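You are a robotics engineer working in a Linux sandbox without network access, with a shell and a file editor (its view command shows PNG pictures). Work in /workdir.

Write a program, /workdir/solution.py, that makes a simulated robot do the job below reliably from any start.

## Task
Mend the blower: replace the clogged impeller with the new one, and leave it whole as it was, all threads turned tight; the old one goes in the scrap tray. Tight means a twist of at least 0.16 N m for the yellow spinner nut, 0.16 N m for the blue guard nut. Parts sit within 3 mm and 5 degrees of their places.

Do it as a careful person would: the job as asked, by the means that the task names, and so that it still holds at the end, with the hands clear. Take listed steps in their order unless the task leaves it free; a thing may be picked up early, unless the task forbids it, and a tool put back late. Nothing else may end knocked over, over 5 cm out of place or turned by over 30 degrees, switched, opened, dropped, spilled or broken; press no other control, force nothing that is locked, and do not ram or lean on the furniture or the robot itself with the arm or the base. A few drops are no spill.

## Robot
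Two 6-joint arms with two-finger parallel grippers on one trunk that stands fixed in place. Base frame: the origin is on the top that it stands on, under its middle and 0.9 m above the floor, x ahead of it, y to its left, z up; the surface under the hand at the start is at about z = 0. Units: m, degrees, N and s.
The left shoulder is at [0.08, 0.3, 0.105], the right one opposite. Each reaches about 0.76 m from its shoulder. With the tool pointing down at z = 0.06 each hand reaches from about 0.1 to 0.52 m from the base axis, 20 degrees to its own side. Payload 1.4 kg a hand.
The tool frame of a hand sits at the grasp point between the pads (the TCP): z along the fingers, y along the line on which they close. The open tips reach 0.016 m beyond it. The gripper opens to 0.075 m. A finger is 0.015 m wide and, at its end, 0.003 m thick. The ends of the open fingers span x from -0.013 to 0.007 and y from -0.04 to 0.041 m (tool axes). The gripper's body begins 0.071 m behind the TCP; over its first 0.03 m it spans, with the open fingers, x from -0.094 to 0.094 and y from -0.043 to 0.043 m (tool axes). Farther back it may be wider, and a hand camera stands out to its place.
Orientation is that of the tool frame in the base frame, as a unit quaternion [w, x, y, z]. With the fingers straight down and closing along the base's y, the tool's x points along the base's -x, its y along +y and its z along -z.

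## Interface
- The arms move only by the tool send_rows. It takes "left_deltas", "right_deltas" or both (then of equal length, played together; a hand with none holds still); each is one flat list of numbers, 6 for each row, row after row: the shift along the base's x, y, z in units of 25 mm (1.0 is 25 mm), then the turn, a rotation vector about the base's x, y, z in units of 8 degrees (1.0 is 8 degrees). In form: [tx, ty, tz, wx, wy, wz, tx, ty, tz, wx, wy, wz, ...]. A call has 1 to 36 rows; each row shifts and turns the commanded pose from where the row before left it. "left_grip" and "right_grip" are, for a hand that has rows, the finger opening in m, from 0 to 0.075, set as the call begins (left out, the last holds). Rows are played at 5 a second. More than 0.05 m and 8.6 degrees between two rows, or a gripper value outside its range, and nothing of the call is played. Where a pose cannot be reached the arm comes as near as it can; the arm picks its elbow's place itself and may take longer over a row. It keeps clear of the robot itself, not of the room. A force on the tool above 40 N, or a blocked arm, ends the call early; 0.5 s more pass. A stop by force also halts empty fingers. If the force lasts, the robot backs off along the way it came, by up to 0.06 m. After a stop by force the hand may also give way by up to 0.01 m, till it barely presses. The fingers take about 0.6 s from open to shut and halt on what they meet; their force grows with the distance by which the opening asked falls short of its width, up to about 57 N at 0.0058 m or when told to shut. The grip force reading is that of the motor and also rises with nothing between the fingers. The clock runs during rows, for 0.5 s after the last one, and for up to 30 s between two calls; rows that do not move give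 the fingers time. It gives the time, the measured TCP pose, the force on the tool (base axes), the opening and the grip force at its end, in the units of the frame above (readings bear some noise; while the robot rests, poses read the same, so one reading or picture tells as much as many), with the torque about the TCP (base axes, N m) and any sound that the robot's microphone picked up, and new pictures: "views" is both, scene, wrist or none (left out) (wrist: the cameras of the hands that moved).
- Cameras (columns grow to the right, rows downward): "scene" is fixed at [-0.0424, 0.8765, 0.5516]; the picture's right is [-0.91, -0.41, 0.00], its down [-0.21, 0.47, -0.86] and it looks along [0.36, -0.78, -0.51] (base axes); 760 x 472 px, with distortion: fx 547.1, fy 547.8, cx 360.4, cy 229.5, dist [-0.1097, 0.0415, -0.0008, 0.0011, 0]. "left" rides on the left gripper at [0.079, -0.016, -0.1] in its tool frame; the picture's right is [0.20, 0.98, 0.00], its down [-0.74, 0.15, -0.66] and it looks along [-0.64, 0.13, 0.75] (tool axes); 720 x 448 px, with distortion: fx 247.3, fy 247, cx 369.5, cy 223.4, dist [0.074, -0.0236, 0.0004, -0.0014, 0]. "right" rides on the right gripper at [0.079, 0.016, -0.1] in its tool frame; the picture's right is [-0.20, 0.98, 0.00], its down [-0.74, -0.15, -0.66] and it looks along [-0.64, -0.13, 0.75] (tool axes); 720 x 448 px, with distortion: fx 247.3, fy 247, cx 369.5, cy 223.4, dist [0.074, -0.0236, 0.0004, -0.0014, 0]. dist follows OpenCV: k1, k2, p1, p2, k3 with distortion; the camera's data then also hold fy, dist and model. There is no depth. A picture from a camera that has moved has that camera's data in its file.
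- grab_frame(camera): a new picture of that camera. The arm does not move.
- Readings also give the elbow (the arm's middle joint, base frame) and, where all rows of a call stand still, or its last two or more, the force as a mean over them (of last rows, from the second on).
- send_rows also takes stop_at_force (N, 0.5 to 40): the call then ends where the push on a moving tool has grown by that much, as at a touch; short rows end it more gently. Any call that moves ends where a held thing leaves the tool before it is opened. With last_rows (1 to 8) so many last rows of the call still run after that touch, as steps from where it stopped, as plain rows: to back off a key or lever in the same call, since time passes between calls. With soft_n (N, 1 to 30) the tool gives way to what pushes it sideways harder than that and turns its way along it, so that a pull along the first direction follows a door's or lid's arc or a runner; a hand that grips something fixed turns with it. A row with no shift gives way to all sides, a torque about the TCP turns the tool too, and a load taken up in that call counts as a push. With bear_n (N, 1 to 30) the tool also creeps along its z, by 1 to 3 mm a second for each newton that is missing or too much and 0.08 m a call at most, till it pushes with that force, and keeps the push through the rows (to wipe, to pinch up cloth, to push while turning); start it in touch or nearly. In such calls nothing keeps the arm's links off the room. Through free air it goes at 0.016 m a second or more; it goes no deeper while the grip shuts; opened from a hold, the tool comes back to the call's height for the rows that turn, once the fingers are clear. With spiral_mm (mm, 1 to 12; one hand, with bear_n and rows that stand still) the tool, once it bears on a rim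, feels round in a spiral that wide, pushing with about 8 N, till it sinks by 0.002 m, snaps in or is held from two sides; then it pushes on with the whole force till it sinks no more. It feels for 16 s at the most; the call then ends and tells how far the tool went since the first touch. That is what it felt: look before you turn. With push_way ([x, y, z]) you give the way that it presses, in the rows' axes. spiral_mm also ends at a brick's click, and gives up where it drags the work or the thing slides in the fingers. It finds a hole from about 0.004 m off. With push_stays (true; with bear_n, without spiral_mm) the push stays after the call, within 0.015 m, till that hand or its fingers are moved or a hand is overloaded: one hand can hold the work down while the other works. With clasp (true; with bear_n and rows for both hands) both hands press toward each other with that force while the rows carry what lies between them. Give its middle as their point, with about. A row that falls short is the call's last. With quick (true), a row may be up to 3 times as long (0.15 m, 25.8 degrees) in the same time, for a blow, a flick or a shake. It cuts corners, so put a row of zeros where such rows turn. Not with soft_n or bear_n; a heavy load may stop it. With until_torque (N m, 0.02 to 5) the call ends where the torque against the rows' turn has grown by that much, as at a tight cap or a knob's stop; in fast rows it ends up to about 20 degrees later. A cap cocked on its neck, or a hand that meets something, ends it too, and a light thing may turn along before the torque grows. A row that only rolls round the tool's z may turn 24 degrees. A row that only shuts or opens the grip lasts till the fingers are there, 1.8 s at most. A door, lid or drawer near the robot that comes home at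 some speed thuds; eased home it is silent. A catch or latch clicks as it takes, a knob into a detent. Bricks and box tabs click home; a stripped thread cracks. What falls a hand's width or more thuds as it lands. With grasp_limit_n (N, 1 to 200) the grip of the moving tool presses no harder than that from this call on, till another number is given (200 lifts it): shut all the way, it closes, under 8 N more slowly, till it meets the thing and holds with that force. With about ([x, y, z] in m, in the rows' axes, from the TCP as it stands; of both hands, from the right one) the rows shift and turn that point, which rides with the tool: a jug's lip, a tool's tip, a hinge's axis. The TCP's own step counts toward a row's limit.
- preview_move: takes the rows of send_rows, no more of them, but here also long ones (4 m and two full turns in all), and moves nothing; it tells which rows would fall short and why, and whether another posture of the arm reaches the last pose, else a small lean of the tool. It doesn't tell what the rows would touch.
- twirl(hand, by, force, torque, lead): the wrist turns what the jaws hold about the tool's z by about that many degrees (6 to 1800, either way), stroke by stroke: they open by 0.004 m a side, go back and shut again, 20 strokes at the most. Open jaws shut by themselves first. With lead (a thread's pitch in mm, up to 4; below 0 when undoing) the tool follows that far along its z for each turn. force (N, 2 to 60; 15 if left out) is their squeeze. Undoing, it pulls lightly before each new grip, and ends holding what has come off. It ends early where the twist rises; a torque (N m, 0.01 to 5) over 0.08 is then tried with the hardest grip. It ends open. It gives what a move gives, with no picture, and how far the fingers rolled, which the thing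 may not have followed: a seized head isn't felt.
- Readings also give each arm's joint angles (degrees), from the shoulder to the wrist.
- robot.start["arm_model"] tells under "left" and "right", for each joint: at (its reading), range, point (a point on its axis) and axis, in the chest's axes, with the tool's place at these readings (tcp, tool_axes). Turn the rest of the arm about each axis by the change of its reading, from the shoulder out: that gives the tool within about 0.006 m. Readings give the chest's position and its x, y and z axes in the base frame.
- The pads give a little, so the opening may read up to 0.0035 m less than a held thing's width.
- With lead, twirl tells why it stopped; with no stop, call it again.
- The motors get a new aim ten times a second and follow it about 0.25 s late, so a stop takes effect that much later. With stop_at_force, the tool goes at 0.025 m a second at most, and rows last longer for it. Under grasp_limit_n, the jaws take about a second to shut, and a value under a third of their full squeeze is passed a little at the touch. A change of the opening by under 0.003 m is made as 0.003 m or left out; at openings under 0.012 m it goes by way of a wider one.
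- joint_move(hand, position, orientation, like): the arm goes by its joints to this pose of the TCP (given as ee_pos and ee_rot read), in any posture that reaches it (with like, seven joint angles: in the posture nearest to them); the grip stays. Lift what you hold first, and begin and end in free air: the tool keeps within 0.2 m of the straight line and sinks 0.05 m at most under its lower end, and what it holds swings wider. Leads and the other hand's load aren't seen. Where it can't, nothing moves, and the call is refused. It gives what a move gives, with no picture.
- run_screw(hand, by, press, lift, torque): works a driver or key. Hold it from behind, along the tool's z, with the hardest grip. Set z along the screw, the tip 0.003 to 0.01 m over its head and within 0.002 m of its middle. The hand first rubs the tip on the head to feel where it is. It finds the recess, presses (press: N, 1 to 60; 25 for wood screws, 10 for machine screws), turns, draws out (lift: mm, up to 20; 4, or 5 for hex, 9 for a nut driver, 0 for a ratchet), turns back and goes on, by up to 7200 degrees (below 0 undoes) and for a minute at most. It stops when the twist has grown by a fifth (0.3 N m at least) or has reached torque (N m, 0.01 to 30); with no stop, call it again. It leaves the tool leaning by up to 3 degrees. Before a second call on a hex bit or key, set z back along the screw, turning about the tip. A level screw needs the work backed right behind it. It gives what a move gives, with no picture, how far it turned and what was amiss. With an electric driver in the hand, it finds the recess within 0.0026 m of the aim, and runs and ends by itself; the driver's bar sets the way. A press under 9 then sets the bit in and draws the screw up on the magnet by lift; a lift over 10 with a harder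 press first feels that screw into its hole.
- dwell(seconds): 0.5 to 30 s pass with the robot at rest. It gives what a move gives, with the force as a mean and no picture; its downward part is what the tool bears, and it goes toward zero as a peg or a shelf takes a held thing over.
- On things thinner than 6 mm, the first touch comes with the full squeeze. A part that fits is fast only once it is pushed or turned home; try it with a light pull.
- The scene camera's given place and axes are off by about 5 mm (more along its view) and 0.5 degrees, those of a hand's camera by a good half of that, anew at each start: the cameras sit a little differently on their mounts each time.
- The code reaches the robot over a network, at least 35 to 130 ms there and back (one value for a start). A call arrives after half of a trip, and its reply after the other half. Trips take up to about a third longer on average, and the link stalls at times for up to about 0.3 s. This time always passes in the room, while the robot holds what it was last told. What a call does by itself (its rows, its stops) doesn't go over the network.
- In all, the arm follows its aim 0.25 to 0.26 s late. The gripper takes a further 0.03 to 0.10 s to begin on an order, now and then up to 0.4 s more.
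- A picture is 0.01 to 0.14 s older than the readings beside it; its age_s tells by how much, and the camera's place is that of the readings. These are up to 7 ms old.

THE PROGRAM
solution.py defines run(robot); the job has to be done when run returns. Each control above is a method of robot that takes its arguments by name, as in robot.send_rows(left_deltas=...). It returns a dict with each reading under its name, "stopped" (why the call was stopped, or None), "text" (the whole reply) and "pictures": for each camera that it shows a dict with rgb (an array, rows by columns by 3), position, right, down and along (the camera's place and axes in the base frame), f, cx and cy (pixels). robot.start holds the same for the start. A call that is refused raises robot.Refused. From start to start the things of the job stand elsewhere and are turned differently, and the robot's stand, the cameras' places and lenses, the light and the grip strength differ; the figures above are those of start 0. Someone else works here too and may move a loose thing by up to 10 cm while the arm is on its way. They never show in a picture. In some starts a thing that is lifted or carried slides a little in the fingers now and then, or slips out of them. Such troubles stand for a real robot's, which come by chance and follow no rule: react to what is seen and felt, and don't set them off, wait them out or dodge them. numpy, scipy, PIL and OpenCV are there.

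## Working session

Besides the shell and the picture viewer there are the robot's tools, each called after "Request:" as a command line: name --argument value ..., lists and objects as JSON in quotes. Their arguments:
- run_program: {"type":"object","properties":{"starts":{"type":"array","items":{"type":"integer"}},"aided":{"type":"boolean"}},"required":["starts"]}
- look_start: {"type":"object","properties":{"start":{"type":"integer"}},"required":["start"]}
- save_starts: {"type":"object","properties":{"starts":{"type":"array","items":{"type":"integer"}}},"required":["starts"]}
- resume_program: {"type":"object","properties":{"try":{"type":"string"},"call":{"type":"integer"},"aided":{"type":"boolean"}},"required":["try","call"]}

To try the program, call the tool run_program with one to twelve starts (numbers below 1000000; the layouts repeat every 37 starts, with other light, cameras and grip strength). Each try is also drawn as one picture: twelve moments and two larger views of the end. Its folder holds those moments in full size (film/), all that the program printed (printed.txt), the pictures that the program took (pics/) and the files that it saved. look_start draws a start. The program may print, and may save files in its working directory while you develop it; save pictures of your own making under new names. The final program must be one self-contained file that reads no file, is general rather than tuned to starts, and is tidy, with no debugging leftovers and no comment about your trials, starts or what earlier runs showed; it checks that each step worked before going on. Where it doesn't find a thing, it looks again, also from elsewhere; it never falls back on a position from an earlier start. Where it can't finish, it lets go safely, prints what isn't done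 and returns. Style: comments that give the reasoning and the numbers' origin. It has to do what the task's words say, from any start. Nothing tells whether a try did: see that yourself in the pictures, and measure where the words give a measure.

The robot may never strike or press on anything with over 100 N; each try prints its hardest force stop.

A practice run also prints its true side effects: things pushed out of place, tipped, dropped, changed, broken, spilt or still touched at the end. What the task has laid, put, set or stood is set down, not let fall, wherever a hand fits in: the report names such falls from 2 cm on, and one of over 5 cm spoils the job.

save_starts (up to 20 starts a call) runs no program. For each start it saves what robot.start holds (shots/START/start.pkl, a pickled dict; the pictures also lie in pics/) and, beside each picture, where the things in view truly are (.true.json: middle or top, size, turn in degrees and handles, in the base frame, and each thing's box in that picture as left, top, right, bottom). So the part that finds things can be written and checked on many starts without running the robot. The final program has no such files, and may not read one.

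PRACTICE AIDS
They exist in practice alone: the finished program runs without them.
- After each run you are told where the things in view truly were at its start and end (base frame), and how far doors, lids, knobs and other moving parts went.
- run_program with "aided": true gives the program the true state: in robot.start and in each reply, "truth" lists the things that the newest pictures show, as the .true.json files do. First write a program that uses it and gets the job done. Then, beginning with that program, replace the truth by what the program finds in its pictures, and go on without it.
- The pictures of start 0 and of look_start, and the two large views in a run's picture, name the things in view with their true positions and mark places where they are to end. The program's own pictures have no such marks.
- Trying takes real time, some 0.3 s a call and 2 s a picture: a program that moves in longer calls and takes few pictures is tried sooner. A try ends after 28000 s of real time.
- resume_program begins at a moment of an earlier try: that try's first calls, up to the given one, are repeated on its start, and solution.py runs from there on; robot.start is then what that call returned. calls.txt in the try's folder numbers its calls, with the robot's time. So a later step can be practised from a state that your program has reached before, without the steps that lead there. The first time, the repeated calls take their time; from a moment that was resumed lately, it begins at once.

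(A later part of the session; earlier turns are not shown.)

```bash
cd /workdir/dev; cat p1_core.py p2_parts.py
```

```text
import numpy as np
import cv2
from scipy.spatial.distance import cdist
from scipy.spatial.transform import Rotation


# ---------------------------------------------------------------- frames (4 x 4; metres, degrees)

def rot(v):
    return cv2.Rodrigues(np.radians(np.array(v, float)))[0]


def rotvec(R):
    return np.degrees(Rotation.from_matrix(R).as_rotvec())


def frame(p=(0, 0, 0), R=np.eye(3)):
    T = np.eye(4)
    T[:3, :3], T[:3, 3] = R, p
    return T


def inv(T):
    return frame(-T[:3, :3].T @ T[:3, 3], T[:3, :3].T)


def apply(T, P):
    return np.asarray(P) @ T[:3, :3].T + T[:3, 3]


def nudge(T, d):
    """T shifted by d[:3] and turned about its own origin by d[3:]."""
    return frame(T[:3, 3] + d[:3], rot(d[3:]) @ T[:3, :3])


def gap(T, T0):
    """The nudge that takes T0 to T."""
    return np.r_[T[:3, 3] - T0[:3, 3], rotvec(T[:3, :3] @ T0[:3, :3].T)]


def level(x, y, yaw=0., z=0.):
    return frame((x, y, z), rot((0, 0, yaw)))


def lifted(T, dz):
    return frame((0, 0, dz)) @ T


def heading(T):
    return np.degrees(np.arctan2(-T[0, 1], T[1, 1]))


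def turned(T, yaw):
    """T turned about its own z until it has the heading `yaw`."""
    return T @ level(0, 0, yaw - heading(T))


def tilt(T):
    return np.degrees(np.arccos(np.clip(T[2, 2], -1, 1)))


def wrap(a, period=360.):
    return (a + period / 2) % period - period / 2


def downward(p, yaw, lean=0.):
    """Fingers down at p. A lean about the closing line keeps the pads upright and adds reach."""
    return frame(p, rot((0, 0, yaw)) @ rot((0, -lean, 0)) @ np.diag([-1., 1, -1]))


def norm(v):
    return float(np.linalg.norm(v))


def aside(p, q, eye):
    """How far p lies from the line of sight to q."""
    sight = q - eye[:3, 3]
    return norm(np.cross(p - q, sight)) / norm(sight)


# ---------------------------------------------------------------- pictures

class Picture:
    def __init__(self, data):
        self.rgb = data['rgb']
        axes = Rotation.from_matrix(np.array([data['right'], data['down'], data['along']]).T)
        self.T = frame(data['position'], axes.as_matrix())
        self.f = np.array([data['f'], data.get('fy', data['f'])])
        self.c = np.array([data['cx'], data['cy']])
        self.dist = np.array(data.get('dist', np.zeros(5)), float)
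        self.smooth = cv2.GaussianBlur(self.rgb.astype(np.float32), (0, 0), .8)
        self.clear = np.ones(self.rgb.shape[:2], np.uint8)      # 0 where the own hand hides the view

    def project(self, P, T):
        """Pixels of points P for a camera at T; far outside the picture where they can't be seen."""
        X = (np.asarray(P) - T[:3, 3]) @ T[:3, :3]
        z = np.maximum(X[..., 2], 1e-3)
        x, y = X[..., 0] / z, X[..., 1] / z
        r2 = np.minimum(x * x + y * y, 3.6 if self.dist[0] > 0 else 1.3)   # the lens model folds back beyond
        k1, k2, p1, p2, k3 = self.dist
        k = 1 + r2 * (k1 + r2 * (k2 + r2 * k3))
        return np.stack([x * k + 2 * p1 * x * y + p2 * (r2 + 2 * x * x),
                         y * k + p1 * (r2 + 2 * y * y) + 2 * p2 * x * y], -1) * self.f + self.c

    def rays(self, uv, T):
        K = np.array([[self.f[0], 0, self.c[0]], [0, self.f[1], self.c[1]], [0, 0, 1]])
        n = cv2.undistortPointsIter(np.array(uv, float).reshape(-1, 1, 2), K, self.dist, None, None, (3, 40, 1e-9))
        d = np.c_[n.reshape(-1, 2), np.ones(len(n))] @ T[:3, :3].T
        return d / np.linalg.norm(d, axis=1)[:, None]

    def on_plane(self, uv, T, z):
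        d = self.rays(uv, T)
        return T[:3, 3] + d * ((z - T[2, 3]) / np.minimum(d[:, 2], -1e-3))[:, None]

    def hide(self, P, T, margin=3):
        """Marks as hidden what lies behind the convex body with the corners P."""
        hull = cv2.convexHull(np.clip(self.project(P, T), -3000, 3000).astype(np.int32))
        cv2.fillConvexPoly(self.clear, hull, 0)
        cv2.polylines(self.clear, [hull], True, 0, 2 * margin + 1)

    def shows(self, uv):
        h, w = self.clear.shape
        inside = (uv > 3).all(-1) & (uv < [w - 4, h - 4]).all(-1)
        i = np.clip(uv, 0, [w - 1, h - 1]).astype(int)
        return inside & (self.clear[i[..., 1], i[..., 0]] > 0)


# ---------------------------------------------------------------- edge models and their fit
# A model is a table of points on edges: place (3), outward normal (3), direction (3), the height of
# the wall under the edge, and whether the part is known to be the brighter side (1) or not (0).

def path(P, wall=0., bright=0, out=None):
    """The middles of the legs of a line of points; outward is to its right unless given."""
    P = np.array(P, float)
    along = np.diff(P, axis=0)
    along /= np.linalg.norm(along, axis=1)[:, None]
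    out = np.cross(along, (0, 0, 1)) if out is None else np.broadcast_to(out, along.shape)
    return np.c_[(P[1:] + P[:-1]) / 2, out, along, np.full(len(along), wall), np.full(len(along), bright)]


def edge(a, b, n, **kind):
    return path(np.linspace(a, b, n + 1), **kind)


def circle(r, z, n):
    a = np.linspace(0, 2 * np.pi, n + 1)
    return np.c_[r * np.cos(a), r * np.sin(a), np.full(n + 1, z)]


def ring(r, z, n, out=1, **kind):
    return path(circle(r / np.cos(np.pi / n), z, n)[::out], **kind)


def placed(M, T):
    return np.c_[apply(T, M[:, :3]), M[:, 3:6] @ T[:3, :3].T, M[:, 6:9] @ T[:3, :3].T, M[:, 9:]]


def outline(pic, M, T):
    """Pixels and outward picture normals of a model, and which points make a clean step in the picture."""
    P = M[:, :3]
    u = pic.project(P, T)
    t = pic.project(P + M[:, 6:9] * 1e-4, T) - u
    n = np.c_[t[:, 1], -t[:, 0]] / (np.linalg.norm(t, axis=1)[:, None] + 1e-12)
    n *= np.sign(((pic.project(P + M[:, 3:6] * 1e-4, T) - u) * n).sum(1))[:, None]
    up = np.cross(M[:, 3:6], M[:, 6:9])
    wall = ((pic.project(P - M[:, 9:10] * up, T) - u) * n).sum(1)       # where it shows, it has the top's colour
    from_above = (((T[:3, 3] - P) * up).sum(1) > 0) | (M[:, 9] == 0) & (M[:, 10] == 0)
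    return u, n, pic.shows(u) & (wall < 1) & from_above


def find_edges(pic, M, T, reach):
    """For each model point the likeliest step within `reach` pixels along its normal."""
    u, n, ok = outline(pic, M, T)
    s = np.arange(-reach - 4, reach + 4.01, .5)
    side = np.linspace(-2.5, 2.5, 5)[:, None, None, None] * np.c_[-n[:, 1], n[:, 0]][:, None]
    X = (u[:, None] + s[:, None] * n[:, None] + side).astype(np.float32)
    S = np.array([cv2.remap(pic.smooth, x[..., 0], x[..., 1], cv2.INTER_LINEAR, borderMode=cv2.BORDER_REPLICATE) for x in X])
    profile = S.mean(0)
    step, s = profile[:, 6:-8] - profile[:, 8:-6], s[7:-7]
    # A true edge runs smoothly along itself; the speckles of the counter do not.
    rough = S.mean(3).std(0)
    rough = sum(rough[:, k:k + len(s)] for k in range(5, 10)) / 5
    g = np.where(M[:, 10:] != 0, step.mean(2) * M[:, 10:], np.linalg.norm(step, axis=2) / 1.7)
    q = g / (1 + rough)
    peak = (g[:, 1:-1] >= g[:, :-2]) & (g[:, 1:-1] > g[:, 2:])
    score = np.where(peak, np.tanh(q[:, 1:-1] / 8) * np.exp(-.5 * (s[1:-1] / reach) ** 2), 0)
    i, j = np.arange(len(M)), score.argmax(1) + 1
    a, b, c = g[i, j - 1], g[i, j], g[i, j + 1]
    offset = s[j] + .25 * (a - c) / np.minimum(a - 2 * b + c, -1e-6)
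    found = ok & (score.max(1) > 0) & (q[i, j] > 1)
    return u + offset[:, None] * n, n, ok, found, np.tanh(q[i, j] / 4)


def support(pic, M, T):
    _, _, _, found, weight = find_edges(pic, M, T, 2)
    return weight[found].sum()


def coarse_turn(pic, M, T, reach):
    """The camera T turned so that the model, slid as a whole by up to `reach` pixels, meets most edges."""
    u, n, ok = outline(pic, M, T)
    if ok.sum() < 10:
        return T
    light = cv2.GaussianBlur(np.sqrt(pic.smooth.mean(2) + 10) * 2, (0, 0), 1.3)
    gx, gy = [cv2.copyMakeBorder(cv2.Sobel(light, -1, *d) * pic.clear, *[reach] * 4, 0) for d in ((1, 0), (0, 1))]
    votes, size = 0, 2 * reach + 1
    for (x, y), (a, b), bright in zip(np.round(u[ok]).astype(int), n[ok], M[ok, 10]):
        g = np.clip(-gx[y:y + size, x:x + size] * a - gy[y:y + size, x:x + size] * b, -6, 6)
        votes = votes + (g * bright if bright else .5 * np.abs(g))
    shift = np.array(np.unravel_index(votes.argmax(), votes.shape)[::-1]) - reach
    seen, expected = pic.rays([u[ok].mean(0) + shift, u[ok].mean(0)], T)
    return nudge(T, np.r_[0, 0, 0, np.degrees(np.cross(seen, expected))])


def fit_view(pic, M, prior, cov, search=0, start=None):
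    """Camera pose in the model's frame, its information matrix, and the share and count of edges met."""
    T = start if start is not None else coarse_turn(pic, M, prior, search) if search else prior
    weight, h = np.linalg.inv(cov), np.diag([1e-5] * 3 + [1e-2] * 3)
    for reach in (12, 8, 5, 3, 2, 2) if search > 25 else (6, 4, 3, 2, 2):
        e, n, visible, ok, w = find_edges(pic, M, T, reach)
        if ok.sum() < 8:
            return prior, np.zeros((6, 6)), 0., 0
        for _ in range(3):
            r, *moved = [((pic.project(M[ok, :3], nudge(T, d)) - e[ok]) * n[ok]).sum(1) for d in [np.zeros(6), *h]]
            J = (np.array(moved) - r).T / np.diag(h)
            W = 2 * w[ok] / (1 + (3 * r / reach) ** 2) ** 2       # a good edge counts as 0.7 px
            H = J.T @ (J * W[:, None])
            T = nudge(T, -np.linalg.solve(H + weight, J.T @ (W * r) + weight @ gap(T, prior)))
    met = int((np.abs(r) < .8).sum())
    return T, H, met / visible.sum(), met


def spread(metres, degrees):
    return np.diag(np.r_[np.broadcast_to(metres, 3), np.broadcast_to(degrees, 3)] ** 2)


def jacobian(f, x, steps):
    T = f(x)
    return T, np.array([gap(f(x + d), T) / d.sum() for d in np.diag(steps)]).T


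def fit_pose(pic, M, place, eye, metres, degrees, search=0):
    """The pose of a model that is thought to be at `place` before a camera at `eye`, and the share and count met."""
    T0, J = jacobian(lambda x: inv(nudge(place, x)) @ eye, np.zeros(6), [1e-5] * 3 + [.01] * 3)
    cov = J @ spread(metres, degrees) @ J.T + spread(.0001, .03)
    T, _, share, met = fit_view(pic, M, T0, cov, search)
    likely = gap(T, T0) @ np.linalg.solve(cov, gap(T, T0)) < 25
    return eye @ inv(T), share * likely, met * likely


def best_turn(pic, M, T, symmetry):
    """The camera T taken round the model's axis to where most edges are met."""
    return max((level(0, 0, a) @ T for a in np.arange(0, symmetry, 3)), key=lambda T: support(pic, M, T))


# ---------------------------------------------------------------- the parts (measured in pictures of them)
# Each part's frame stands in the middle of its underside; the blower's has x along the two studs.

STUD = .098                         # from the shaft to each guard stud
RIM, STUD_TOP = .116, .128          # heights of the housing's rim and of the studs' tips
FLOOR, SHAFT_TOP = .049, .092       # heights of the impeller's seat and of the shaft's tip
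HUB = .036                          # height of an impeller's hub
PITCH = .001                        # of all three threads, which are right-handed


def guard_model():
    parts = [ring(.087, .004, 120, wall=.004), ring(.060, .004, 96, -1, wall=.004, bright=1),
             ring(.036, .004, 32, -1, wall=.003, bright=1), ring(.039, .004, 32, wall=.003, bright=1),
             ring(.012, .024, 24, wall=.02)]
    for a, b in ((.017, .033), (.042, .057)):
        spoke = np.vstack([edge((a, -.0018, .004), (b, -.0018, .004), 4, wall=.003, bright=1),
                           edge((b, .0018, .004), (a, .0018, .004), 4, wall=.003, bright=1)])
        parts += [placed(spoke, level(0, 0, 45 * k)) for k in range(8)]
    ear = [(.088, -.012, .004), (.110, -.012, .004), (.110, .012, .004), (.088, .012, .004)]
    ear = np.vstack([edge(p, q, 6, wall=.004) for p, q in zip(ear, ear[1:])])
    return np.vstack(parts + [ear, placed(ear, level(0, 0, 180))])


def housing_model():
    """A scroll of 20 straight pieces, the outlet's top plate and the two posts with their studs."""
    a, r = np.radians(np.linspace(100, 360, 21)), np.linspace(.0668, .086, 21)
    parts = []
    for inset, way in ((0, 1), (.0031, -1)):
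        corners = np.c_[(r - inset) * np.cos(a), (r - inset) * np.sin(a), np.full(21, RIM)][::way]
        parts += [edge(p, q, 4, wall=.06, bright=way < 0) for p, q in zip(corners, corners[1:])]
    outlet = [(.086, 0, RIM), (.086, .0996, RIM), (-.0122, .0996, RIM), (-.0122, .068, RIM)]
    parts += [edge(p, q, n, wall=.06) for p, q, n in zip(outlet, outlet[1:], (20, 20, 6))]
    post = np.vstack([ring(.008, RIM - .0003, 14, wall=.06), ring(.0022, STUD_TOP, 6, wall=.012)])
    return np.vstack(parts + [placed(post, level(x, 0)) for x in (-STUD, STUD)])


GUARD, HOUSING = guard_model(), housing_model()
OUTLET = HOUSING[(HOUSING[:, 1] > .03) & (np.hypot(HOUSING[:, 0], HOUSING[:, 1]) > .094)]   # shows beside the guard
# A nut is a grooved wheel, 12 mm thick, on a brass collar of 4 mm; its edges as seen from above and from below.
FLIP = frame((0, 0, .016), rot((0, 180, 0)))
BORE = ring(.0033, .016, 12, -1, bright=1)
COLLAR = np.vstack([ring(.0074, .016, 24, wall=.004), ring(.0074, .012, 24, wall=-.004), ring(.0029, .016, 12, -1, bright=1)])
NUT = np.vstack([ring(.0126, .016, 32, wall=.012), ring(.0126, .004, 32, wall=-.012), BORE,
                 placed(np.vstack([ring(.0126, .012, 32, wall=.012), ring(.0126, 0, 32, wall=-.012), COLLAR]), FLIP)])
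IMPELLER = np.vstack([ring(.0518, .0518, 72, wall=.002), ring(.0428, .0518, 60, -1, wall=.002, bright=1),
                      ring(.0118, HUB, 24, wall=HUB, bright=1), ring(.004, HUB, 12, -1, bright=1)])
TRAY = np.vstack([placed(edge((.08, -.08, .03), (.08, .08, .03), 40), level(0, 0, 90 * k)) for k in range(4)])

# Corners of the right hand's open fingers in the tool frame: tip, knee and shoulder of the outer edge
# that faces the camera, then front tip, back tip and root of the pad.
FINGERS = np.array([[[8.4, -37.5, 14.2], [9.2, -41.8, -14.5], [10.1, -54.1, -46.8],
                     [6.9, -37.5, 17.8], [-7.4, -37.5, 17.4], [-47.3, -37.5, -35.4]],
                    [[9.8, 38.8, 14.0], [10.6, 43.9, -16.7], [11.4, 59.6, -56.0],
                     [7.1, 37.5, 13.8], [-8.1, 37.5, 10.9], [-41.5, 37.5, -53.3]]]) / 1000
WIDE = .075


def fingers(side, width):
    closed = (WIDE - width) / 2 * np.array([[[0, 1, 0]], [[0, -1, 0]]])
    return (FINGERS + closed) * [1, 1 if side == 'right' else -1, 1]


def finger_model(side, width):
    parts = []
    for tip, knee, shoulder, front, back, root in fingers(side, width):
        out = np.array([0, np.sign(tip[1]), 0])
        parts += [edge(tip, knee, 10, out=out), edge(knee, shoulder, 16, out=out)[1:-2],
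                  edge(front, back, 3, out=-out), edge(back, root, 24, out=-out)[:-3]]
    return np.vstack(parts)


def band(inner, outer, z):
    """A flat ring, cut into convex pieces."""
    return [np.vstack([circle(inner, z, 32)[k:k + 2], circle(outer, z, 32)[k:k + 2]]) for k in range(32)]


def drum(r, height):
    return np.vstack([circle(r, z, 12) for z in (0, height)])


def solids(M):
    """Convex bodies that cover a part; the guard's are such that the blower shows through its grille."""
    if M is not GUARD:
        return [np.vstack([M[:, :3], M[:, :3] * [1, 1, 0]])]
    flat = band(.06, .087, 0) + band(.036, .039, 0)
    for count, a, b, half in (8, 0, .06, .0018), (2, .08, .11, .012):       # spokes and ears
        bar = [(x, y, 0) for x in (a, b) for y in (-half, half)]
        flat += [apply(level(0, 0, 360 * k / count), bar) for k in range(count)]
    return [np.vstack([P, P + (0, 0, .004)]) for P in flat] + [drum(.013, .024)]


def top_points(M):
    """Points of a thing that lie close enough together for no finger to pass between them."""
    return np.vstack([M[:, :3], circle(.0473, .0518, 100)]) if M is IMPELLER else M[:, :3]


def hide_hand(pic, side, width, lens):
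    for tip, knee, shoulder, front, back, root in fingers(side, width):
        inner = [[v[0], front[1], v[2]] for v in (knee, shoulder)]
        pic.hide([tip, front, back, knee, inner[0], (back + root) / 2], lens)
        pic.hide([knee, shoulder, shoulder - [0, 0, .03], *inner, (back + root) / 2, root], lens)
    pic.clear[int(pic.project(np.array([.011, 0, -.06]), lens)[1]):] = 0       # the gripper's body


# ---------------------------------------------------------------- finding things in a picture

CELL = .003
GRID = np.stack(np.meshgrid(np.arange(-.18, .78, CELL), np.arange(-.9, .9, CELL)), -1)     # all within reach


def cell(p):
    return tuple(np.clip(np.round((p[:2] - GRID[0, 0]) / CELL), 0, np.array(GRID.shape[1::-1]) - 1).astype(int).tolist())


def from_above(pic, T, image, z):
    """`image` laid out on GRID at the height z, and which cells are in sight and not too aslant."""
    u = pic.project(np.dstack([GRID, np.full(GRID.shape[:2], z)]), T).astype(np.float32)
    steep = np.linalg.norm(GRID - T[:2, 3], axis=2) < 2 * (T[2, 3] - z)
    return cv2.remap(image, u[..., 0], u[..., 1], cv2.INTER_LINEAR), pic.shows(u) & steep


def best_cells(scores, yaws, count):
    """(x, y, yaw, score) of the highest peaks that lie apart."""
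    best, found = np.max(scores, 0), []
    for _ in range(count):
        i, j = np.unravel_index(best.argmax(), best.shape)
        found.append((*GRID[i, j], yaws[np.argmax([s[i, j] for s in scores])], best[i, j]))
        cv2.circle(best, (int(j), int(i)), 7, -1e6, -1)
    return found


def shape_matches(pic, T, M, z, yaws):
    """Places at which the picture's edges run the way the model's do, on the model's main level."""
    height = np.median(M[:, 2])
    M = M[np.abs(M[:, 2] - height) < .006]
    view, seen = from_above(pic, T, np.sqrt(cv2.GaussianBlur(pic.smooth, (0, 0), 1) + 10), z + height)
    gx, gy = cv2.Sobel(view, -1, 1, 0), cv2.Sobel(view, -1, 0, 1)
    a, b, power = [cv2.GaussianBlur(v.sum(2), (0, 0), .8) for v in (gx * gx - gy * gy, 2 * gx * gy, gx * gx + gy * gy)]
    weight = (seen / (power + 3)).astype(np.float32)        # 3: about what the counter's speckles give
    half, scores = int(np.abs(M[:, :2]).max() * 1.5 / CELL), []
    for yaw in yaws:
        m = placed(M, level(0, 0, yaw))
        kernels = np.zeros((2, 2 * half + 1, 2 * half + 1), np.float32)
        j, i = (np.round(m[:, :2] / CELL).astype(int) + half).T
        np.add.at(kernels, (0, i, j), m[:, 3] ** 2 - m[:, 4] ** 2)
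        np.add.at(kernels, (1, i, j), 2 * m[:, 3] * m[:, 4])
        scores.append((cv2.filter2D(a * weight, -1, kernels[0]) + cv2.filter2D(b * weight, -1, kernels[1])) / len(m))
    return [c[:3] for c in best_cells(scores, yaws, 3) if c[3] > .1]


def tint(pic, colour):
    """How much of the colour each pixel has, from 0 to 1, after taking out the light's cast."""
    grey = np.median(pic.smooth[::4, ::4] / (pic.smooth[::4, ::4].mean(2, keepdims=True) + 1), (0, 1))
    r, g, b = np.moveaxis(pic.smooth / np.clip(grey, .85, 1.15).astype(np.float32), 2, 0)
    if colour == 'yellow':      # the nut gives 0.55, or 0.4 in the dark inside the brown impeller, which gives 0.25
        return np.clip(((np.minimum(g, 2 * r - g) - b) / (r + b + 6) - .26) / .12, 0, 1)
    excess = {'blue': b - r, 'brown': r - b, 'red': r - g - np.abs(g - b)}[colour]
    return np.clip((excess / (np.maximum(r, b) + 20) - .12) / .2, 0, 1)


def tray_match(pic, T):
    """(x, y, yaw, score) of the square that is most nearly filled with red while a band round it is not.

    What is out of sight counts neither way, so a tray that is partly hidden is still placed rightly.
    """
    view, seen = from_above(pic, T, tint(pic, 'red'), .025)
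    x, y = np.meshgrid(*[np.arange(-46, 47) * CELL] * 2)
    yaws, scores = np.arange(0, 90, 10), []
    for yaw in np.radians(yaws):
        size = np.maximum(np.abs(x * np.cos(yaw) + y * np.sin(yaw)), np.abs(y * np.cos(yaw) - x * np.sin(yaw)))
        inside, band = np.float32(size < .08), np.float32((size >= .08) & (size < .1))
        scores.append((cv2.filter2D((2 * view - 1) * seen, -1, inside) - cv2.filter2D(view * seen, -1, band)) / inside.sum())
    return best_cells(scores, yaws, 1)[0]


def nut_matches(pic, T, colour, z):
    """The middles of patches of the colour that would have the size of a nut at the height z."""
    mask = cv2.morphologyEx(np.uint8(tint(pic, colour) > .5), cv2.MORPH_OPEN, np.ones((3, 3)))
    found = []
    for contour in cv2.findContours(mask, cv2.RETR_EXTERNAL, cv2.CHAIN_APPROX_SIMPLE)[0]:
        patch = cv2.moments(cv2.convexHull(contour))
        if patch['m00'] > 60:
            p = pic.on_plane([patch['m10'] / patch['m00'], patch['m01'] / patch['m00']], T, z)[0]
            wheel = np.vstack([p + circle(.0126, dz, 16) for dz in (-.006, .006)])
            size = patch['m00'] / (cv2.contourArea(cv2.convexHull(np.float32(pic.project(wheel, T)))) + 1)
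            if .45 < size < 1.9:        # on its side it may look smaller or larger
                found.append((abs(size - 1), *p[:2]))
    return [(x, y, 0.) for _, x, y in sorted(found)[:4]]


def nut_likeness(pic, T, colour):
    """A function that tells, from 0 to 1, how well a nut in a given pose explains the picture, and how much of it shows.

    A nut is too small and plain for its edges to tell how it lies. Instead it is drawn: its outline should
    cover the patch of colour; wall, face, collar and bore should each be of one shade; and the collar,
    which alone tells head from foot, should look more like brass than what is round the nut.
    """
    patch, shades, in_view = tint(pic, colour), np.log(pic.smooth + 15), pic.clear > 0
    brass = tint(pic, 'brown') * (1 - patch)
    rims = np.array([circle(r, z, 20) for r, z in ((.0126, .004), (.0126, .016), (.0074, 0), (.0074, .004), (.003, 0), (.003, .016))])

    def likeness(place):
        u = pic.project(apply(place, rims), T)
        (x0, y0), (x1, y1) = np.clip([u.min((0, 1)) - 5, u.max((0, 1)) + 6], 0, patch.shape[::-1]).astype(int)
        clear = in_view[y0:y1, x0:x1]
        if clear.sum() < 100:
            return 0., 0.
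        drawn, up = np.zeros((y1 - y0, x1 - x0), np.uint8), apply(inv(place), T[:3, 3])[2]
        layers = [(u[2:4], 3, True), (u[:2], 1, True), (u[1], 2, up > .016), (u[5], 4, up > .016),
                  (u[0], 2, up < .004), (u[2:4], 3, up < .004), (u[4], 4, up < 0)]
        for corners, label, shows in layers:
            if shows:
                cv2.fillConvexPoly(drawn, cv2.convexHull(np.int32((corners.reshape(-1, 2) - (x0, y0)) * 16)), label, shift=4)
        label, (tinted, metal, shade) = drawn[clear], [image[y0:y1, x0:x1][clear] for image in (patch, brass, shades)]
        shown = (label > 0).sum() / ((drawn > 0).sum() + 1)
        if shown < .4:
            return 0., 0.
        wheel, plastic = (label == 1) | (label == 2), label < 3
        cover = tinted[wheel].sum() / (np.maximum(tinted, wheel)[plastic].sum() + 1)
        left = sum(shade[label == k].var(0).sum() * (label == k).sum() for k in np.unique(label[label > 0]))
        even = 1 - .7 * left / (shade[label > 0].var(0).sum() * (label > 0).sum() + 1e-6)
        collar = (2 * metal[label == 3] - 1 - metal[label == 0].sum() / ((label == 0).sum() + 1)).sum() / (label > 0).sum()
        return cover * (even + .6 * collar), shown

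    return likeness


def nut_lies(upright, T):
    """The ways in which a nut may lie where the camera T would see an upright one. At 38 degrees it rests on both rims."""
    floor, sight = upright[2, 3], apply(upright, (0, 0, .01)) - T[:3, 3]
    ways = [(0, .01, 360), (90, .013, 20), (180, .006, 360), (38, .0125, 45)] + [(145, .012, 45)] * bool(floor)
    for lean, height, step in ways:     # height: of the wheel's middle
        middle = T[:3, 3] + sight * (floor + height - T[2, 3]) / sight[2]
        for yaw in range(0, 360, step):
            yield frame(middle, rot((0, 0, yaw)) @ rot((0, lean, 0))) @ frame((0, 0, -.01))


def climb(score, place, normal=(0, 0, 1), sizes=(1, 1, .5, .5, .25)):
    """The best pose near `place`, found by ever smaller turns about the upright and shifts across `normal`; and its score."""
    best, steps = score(place), np.diag([0, 0, 0, 0, 0, 8.])[3:]
    steps[:2, :3] = .0015 * np.linalg.svd([normal])[2][1:]
    for size in sizes:
        for d in np.vstack([steps, -steps]) * size:
            value = score(nudge(place, d))
            if value > best:
                best, place = value, nudge(place, d)
    return place, best


def bare_counter(pic, T):
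    """Cells seen to be bare, and cells seen at all. The counter is evenly speckled; things are smooth or edged."""
    light = np.log(pic.rgb.astype(np.float32).mean(2) + 15)
    grain = np.abs(cv2.GaussianBlur(light, (0, 0), .9) - cv2.GaussianBlur(light, (0, 0), 2.2))
    grain = cv2.medianBlur(np.clip(grain * 4000, 0, 255).astype(np.uint8), 11)
    view, seen = from_above(pic, T, np.float32((grain > 30) & (grain < 200)), 0.)
    return seen & (cv2.GaussianBlur(view, (0, 0), 1.5) > .7), seen
```

```bash
cd /workdir/dev; cat p3_arm.py
```

```text
# ---------------------------------------------------------------- the arms

GRIP = frame((0, 0, .008))      # the middle of the pads' ends, in the tool frame; all poses here are of this point
JOINTS = [0, 1, 3, 4, 5, 6]     # the third of the seven listed joints is a dummy
TRAVEL = .20                    # with the grip at this height, what it holds clears the blower by 0.03 m


class Setback(Exception):
    """A step went wrong in a way that a fresh start at it may mend."""


class Chain:
    """The arm as its motors believe it to be."""

    def __init__(self, model, chest):
        self.home, self.limits = np.array(model['at'])[JOINTS], np.array(model['range'])[JOINTS]
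        self.points = np.array(model['point'])[JOINTS] + chest
        self.axes = np.array(model['axis'])[JOINTS]
        self.axes /= np.linalg.norm(self.axes, axis=1)[:, None]
        self.tool = frame(np.add(model['tcp'], chest), Rotation.from_matrix(np.array(model['tool_axes']).T).as_matrix())

    def fk(self, q, with_jacobian=False):
        R, t, P, A = np.eye(3), np.zeros(3), [], []
        for point, axis, angle in zip(self.points, self.axes, q - self.home):
            P.append(R @ point + t)
            A.append(R @ axis)
            R = R @ rot(axis * angle)
            t = P[-1] - R @ point
        T = frame(t, R) @ self.tool
        return (T, np.vstack([np.cross(A, T[:3, 3] - P).T, np.transpose(A)])) if with_jacobian else T

    def bearing(self, p):
        return np.degrees(np.arctan2(p[1] - self.points[0, 1], p[0] - self.points[0, 0]))

    def ik(self, T, q=None):
        if q is None:       # elbow up, hand down
            az = self.bearing(T[:3, 3])
            q = np.array([az * self.axes[0, 2], 15, 90, 75, 90, wrap(heading(T) - az) * self.axes[5, 2]])
        for _ in range(25):
            now, J = self.fk(q, True)
            e = gap(T, now)
            e[3:] = np.radians(e[3:])
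            if np.abs(e).max() < 2e-5:
                return q
            dq = np.degrees(np.linalg.solve(J.T @ J + 1e-6 * np.eye(6), J.T @ e))
            q = q + dq * min(1, 20 / np.abs(dq).max())
        return None


class Arm:
    """One arm, moved in true coordinates.

    The readings come from the motors, whose zeros are off by degrees. `errors` holds the six joint
    offsets, a shift of the whole arm and the camera's slip on its mount; Survey learns them.
    """
    PRIOR = np.array([.8, .8, 1.8, 3.5, 1.5, 1.7] + [.0035] * 3 + [.0025] * 3 + [.3] * 3)

    def __init__(self, robot, side):
        self.robot, self.side = robot, side
        self.chain = Chain(robot.start['arm_model'][side], np.array(robot.start['chest position']))
        self.foot = self.chain.points[0, :2]
        self.errors = np.zeros(15)
        self.bias = np.zeros(6)         # what the command needs beyond the aim to overcome sag and friction
        self.load = self.span = None    # the part in the fingers, and their opening round it
        self.gripped = self.held = None     # its frame in that of the grip: as it was taken, and as last seen
        self.mount = None
        self.note(robot.start)
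        self.mount = inv(self.tcp) @ Picture(robot.start['pictures'][side]).T
        self.note(robot.start)
        self.sent, self.aim = self.tcp, self.q

    def note(self, reply):
        r = {k[len(self.side) + 1:]: v for k, v in reply.items() if k.startswith(self.side + '_')}
        self.reply, self.picture = reply, None
        self.tcp = frame(r['ee_pos'], Rotation.from_quat(np.roll(r['ee_rot'], -1)).as_matrix())
        self.width, self.squeeze = r['gripper_width'], r['gripper_force']
        self.force, self.moment = np.array(r.get('mean force', r['wrist_force'])), np.array(r['moment'])
        if self.mount is not None and self.side in reply.get('pictures', {}):
            self.picture = Picture(reply['pictures'][self.side])
            self.tcp = self.picture.T @ inv(self.mount)     # the camera's axes come with more digits
        coarse = np.array(r['joint angles'])[JOINTS]
        fine = self.chain.ik(self.tcp, coarse)
        self.q = coarse if fine is None else fine

    def shift(self, errors):
        # The offsets leave the hand's place nearly right in the starting posture and grow from there.
        return errors[6:9] + self.chain.tool[:3, 3] - self.chain.fk(self.chain.home + errors[:6])[:3, 3]

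    def true_tool(self, q, errors):
        return frame(self.shift(errors)) @ self.chain.fk(q + errors[:6])

    def lens(self, errors=None):
        """The camera in the tool frame."""
        return nudge(self.mount, (self.errors if errors is None else errors)[9:])

    def camera(self, errors=None):
        errors = self.errors if errors is None else errors
        return self.true_tool(self.q, errors) @ self.lens(errors)

    def pose(self, q=None):
        return self.true_tool(self.q if q is None else q, self.errors) @ GRIP

    def angles(self, T, near=None):
        """Motor angles that would put the grip truly at T, and how far each is from its limits."""
        offsets = self.errors[:6]
        q = self.chain.ik(frame(-self.shift(self.errors)) @ T @ inv(GRIP), None if near is None else near + offsets)
        if q is None:
            return None, None
        both = np.array([q - offsets, q])       # the limits bind the reading, the hard stops the true joint
        return q - offsets, np.minimum(both - self.chain.limits[:, 0], self.chain.limits[:, 1] - both).min(0)

    def solve(self, T, margin=3., near=None):
        """Motor angles for T, or None. A nearly straight elbow is weak and inexact."""
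        q, room = self.angles(T, near)
        return q if q is not None and room.min() > margin and q[2] > 35 else None

    def eased(self, T, margin=4.):
        """T tipped outward, or rolled back, by as little as brings it within reach: the wrist bends by 88 degrees at most."""
        for _ in range(50):
            if self.solve(T, margin) is not None:
                return T
            q, room = self.angles(T)
            if q is not None and room[5] <= margin:
                T = min((T @ level(0, 0, a) for a in (-2.5, 2.5)), key=lambda T: abs(self.angles(T, q)[0][5]))
            else:
                az = np.radians(self.chain.bearing(T[:3, 3]) if q is None else q[0] * self.chain.axes[0, 2])
                T = nudge(T, [0, 0, 0, 2.5 * np.sin(az), -2.5 * np.cos(az), 0])
        raise Setback('a place is out of reach')

    def facing(self, p, turn=0., lean=0.):
        """A downward pose at p, turned by `turn` from the arm's own plane."""
        return self.eased(downward(p, self.chain.bearing(p) + turn, lean))

    def over(self, place):
        """The point at travel height that is nearest to `place` and easy to reach."""
        out = place[:2, 3] - self.foot
        return np.r_[self.foot + out * np.clip(norm(out), .2, .42) / norm(out), TRAVEL]

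    def send(self, angles, grip=None, wait=0, still=0, look=False, **options):
        """Plays one row for each set of motor angles, with `wait` rows at rest before and `still` after."""
        rows = [np.zeros(6)] * wait
        for q in angles:
            T = self.chain.fk(np.clip(q + self.bias, *(self.chain.limits + [.7, -.7]).T))
            rows.append(gap(T, self.sent) / ([.025] * 3 + [8.] * 3))
            self.sent, self.aim = T, q
        rows += [np.zeros(6)] * still
        for start in range(0, len(rows), 36):
            args = {self.side + '_deltas': np.ravel(rows[start:start + 36]).tolist(), **options}
            if grip is not None:
                args[self.side + '_grip'] = float(grip)
            if look and start + 36 >= len(rows):
                args['views'] = 'wrist'
            self.note(self.robot.send_rows(**args))
            cut = bool(self.reply['stopped']) or 'out of reach' in self.reply['text']
            if cut or 'bear_n' in options:       # the robot goes on from where the hand now is
                self.sent, self.aim = self.tcp, self.q - self.bias
            if self.load and self.width < self.span - .008:
                lost, self.load = self.load, None
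                lost.lose()
                raise Setback(f'the {lost.name} left the fingers')
            if cut:
                return False
        return True

    def steps(self, way, step, turn):
        """Angles along way(0..1), eased at both ends, in rows of at most `step` m and `turn` degrees."""
        n = 1
        while True:
            t = np.arange(1, n + 1) / n
            qs = [way(s) for s in t - .5 * np.sin(2 * np.pi * t) / (2 * np.pi)]
            if any(q is None for q in qs):
                raise Setback('a pose on the way is out of reach')
            Ts = [self.sent] + [self.chain.fk(q + self.bias) for q in qs]
            d = np.array([gap(b, a) for a, b in zip(Ts, Ts[1:])])
            size = np.c_[np.linalg.norm(d[:, :3], axis=1) / step, np.linalg.norm(d[:, 3:], axis=1) / turn]
            if size.max() <= 1:
                return qs
            if n > 150:
                raise Setback('the way has a jump')
            n = max(n + 1, int(n * min(size.max(), 4)))

    def catch_up(self):
        """Takes what was last commanded as the aim, so that a way can begin there without a jump."""
        q = self.chain.ik(self.sent, self.aim + self.bias)
        self.aim = self.aim if q is None else q - self.bias

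    def line(self, T, step=.03, turn=7.5, **options):
        self.catch_up()
        T0 = self.pose(self.aim)
        d = gap(T, T0)
        return self.send(self.steps(lambda s: self.solve(nudge(T0, d * s), -3., self.aim), step, turn), **options)

    def swing(self, T, step=.045, turn=8., **options):
        """Goes to T evenly in every joint."""
        self.bias = np.zeros(6)
        self.catch_up()
        q0, q1 = self.aim, self.solve(T, 0.)
        if q1 is None:
            raise Setback('a pose is out of reach')
        return self.send(self.steps(lambda s: q0 + (q1 - q0) * s, step, turn), **options)

    def raised(self, T):
        return self.eased(lifted(T, max(0., TRAVEL - T[2, 3])))

    def travel(self, T, grip=None, **options):
        """Goes to T over the top of things."""
        here = self.pose()
        legs = [(self.line, T)]
        if norm(T[:2, 3] - here[:2, 3]) > .02 or abs(wrap(heading(T) - heading(here))) > 20:
            legs = [(self.line, self.raised(here))] * bool(here[2, 3] < TRAVEL - .015)
            legs += [(self.swing, self.raised(T)), (self.line, T)] if T[2, 3] < TRAVEL - .03 else [(self.swing, T)]
        for move, goal in legs:
            if not move(goal, step=.04, **(dict(options, grip=grip) if goal is T else {})):
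                raise Setback('the way was blocked')

    def miss(self):
        d = gap(self.pose(self.aim), self.pose())
        return norm(d[:3]), norm(d[3:])

    def settle(self, within=.001, tries=3, **options):
        """In free air: adds what the soft joints fall short by to the command until the hand is there.

        The hand comes to rest with a scatter of about 0.7 mm, so a small miss is made up only in part.
        """
        for _ in range(tries):
            metres, degrees = self.miss()
            if metres < within and degrees < 700 * within:
                break
            self.bias = np.clip(self.bias + (.9 if metres > .002 else .6) * (self.aim - self.q), -2.5, 2.5)
            self.send([self.aim], **options)

    def look(self, past_load=True):
        """The picture from where the hand is, with the hand and, if so wished, what it holds blanked out."""
        if self.picture is None:
            self.send([], still=1, look=True)
        self.picture.clear[:] = 1
        hide_hand(self.picture, self.side, self.width, self.lens())
        for body in solids(self.load.model) if self.load and past_load else []:
            self.picture.hide(apply(GRIP @ self.held, body), self.lens())
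        return self.picture


class Survey:
    """Kalman filter over both arms' errors and the places (x, y, yaw, z) of the blower and of one loose part."""
    BLOWER, LOOSE = np.arange(30, 34), np.arange(34, 38)
    PLAY = spread(.0005, .15)       # play in the joints, which differs from picture to picture
    STEPS = np.array([.01] * 6 + [1e-5] * 6 + [.01] * 3 + [1e-5, 1e-5, .01, 1e-5])

    def __init__(self, arms):
        self.x = np.zeros(38)
        self.P = np.diag(np.r_[Arm.PRIOR, Arm.PRIOR, np.zeros(8)] ** 2)
        self.own = {arm.side: np.arange(15) + 15 * i for i, arm in enumerate(arms)}
        self.arms = arms

    def expect(self, slot, place, metres, degrees, height=0.):
        self.x[slot] = *place[:2, 3], heading(place), place[2, 3]
        self.P[slot, :] = self.P[:, slot] = 0
        self.loosen(slot, metres, degrees, height)

    def loosen(self, slot, metres, degrees, height=0.):
        self.P[slot, slot] += np.square([metres, metres, degrees, height])

    def where(self, slot):
        return level(*self.x[slot])

    def predict(self, arm, slot):
        """The view as a function of the state, the part of the state that it needs, and its value and spread."""
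        i = np.r_[self.own[arm.side], slot]

        def view(x):
            return inv(level(*x[15:])) @ arm.camera(x[:15])

        T, J = jacobian(view, self.x[i], self.STEPS)
        return view, i, T, J @ self.P[np.ix_(i, i)] @ J.T + self.PLAY

    def absorb(self, view, i, T, H, noise):
        """Takes in that a picture showed view(x[i]) to be T, with the information H."""
        x0, P = self.x[i], self.P[np.ix_(i, i)]
        x = x0
        for _ in range(3):
            Tx, J = jacobian(view, x, self.STEPS[:len(i)])
            W = np.linalg.inv(J @ P @ J.T + noise)
            step = self.P[:, i] @ J.T @ W @ (gap(T, Tx) + J @ (x - x0))
            x = x0 + step[i]
        C = self.P[:, i] @ J.T
        P = self.P - C @ (W - W @ np.linalg.solve(W + H, W)) @ C.T
        self.P = (P + P.T) / 2      # round-off in its symmetry would grow with every update
        self.x = self.x + step
        for arm in self.arms:
            arm.errors = self.x[self.own[arm.side]]

    def observe(self, arm, model, slot, search=0, start=None):
        """Fits the model in the arm's picture; returns the camera's pose in the model's frame, or None."""
        pic, joints = arm.look(), self.own[arm.side][:6]
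        self.P[joints, joints] += .03 ** 2      # sag makes the offsets drift with the posture
        view, i, T0, S = self.predict(arm, slot)
        T, H, share, met = fit_view(pic, model, T0, S, search, start)
        d = gap(T, T0)
        self.last = share, met, d @ np.linalg.solve(S, d), d
        if share < .5 or met < min(30, len(model) / 8) or d @ np.linalg.solve(S, d) > 60:
            return None
        self.absorb(view, i, T, H, self.PLAY)
        return T

    def observe_fingers(self, arm):
        """The camera sits up to 5 mm off its given place; the fingers in its picture tell where."""
        pic, i, noise = arm.look(), self.own[arm.side], spread(.0005, .1)
        pic.clear[:] = 1
        T0, J = jacobian(arm.lens, self.x[i], self.STEPS[:15])
        T, H, share, met = fit_view(pic, finger_model(arm.side, arm.width), T0, J @ self.P[np.ix_(i, i)] @ J.T + noise, 20)
        self.last = share, met, 0, gap(T, T0)
        if share > .72:
            self.absorb(arm.lens, i, T, H, noise)
        return share > .72
```

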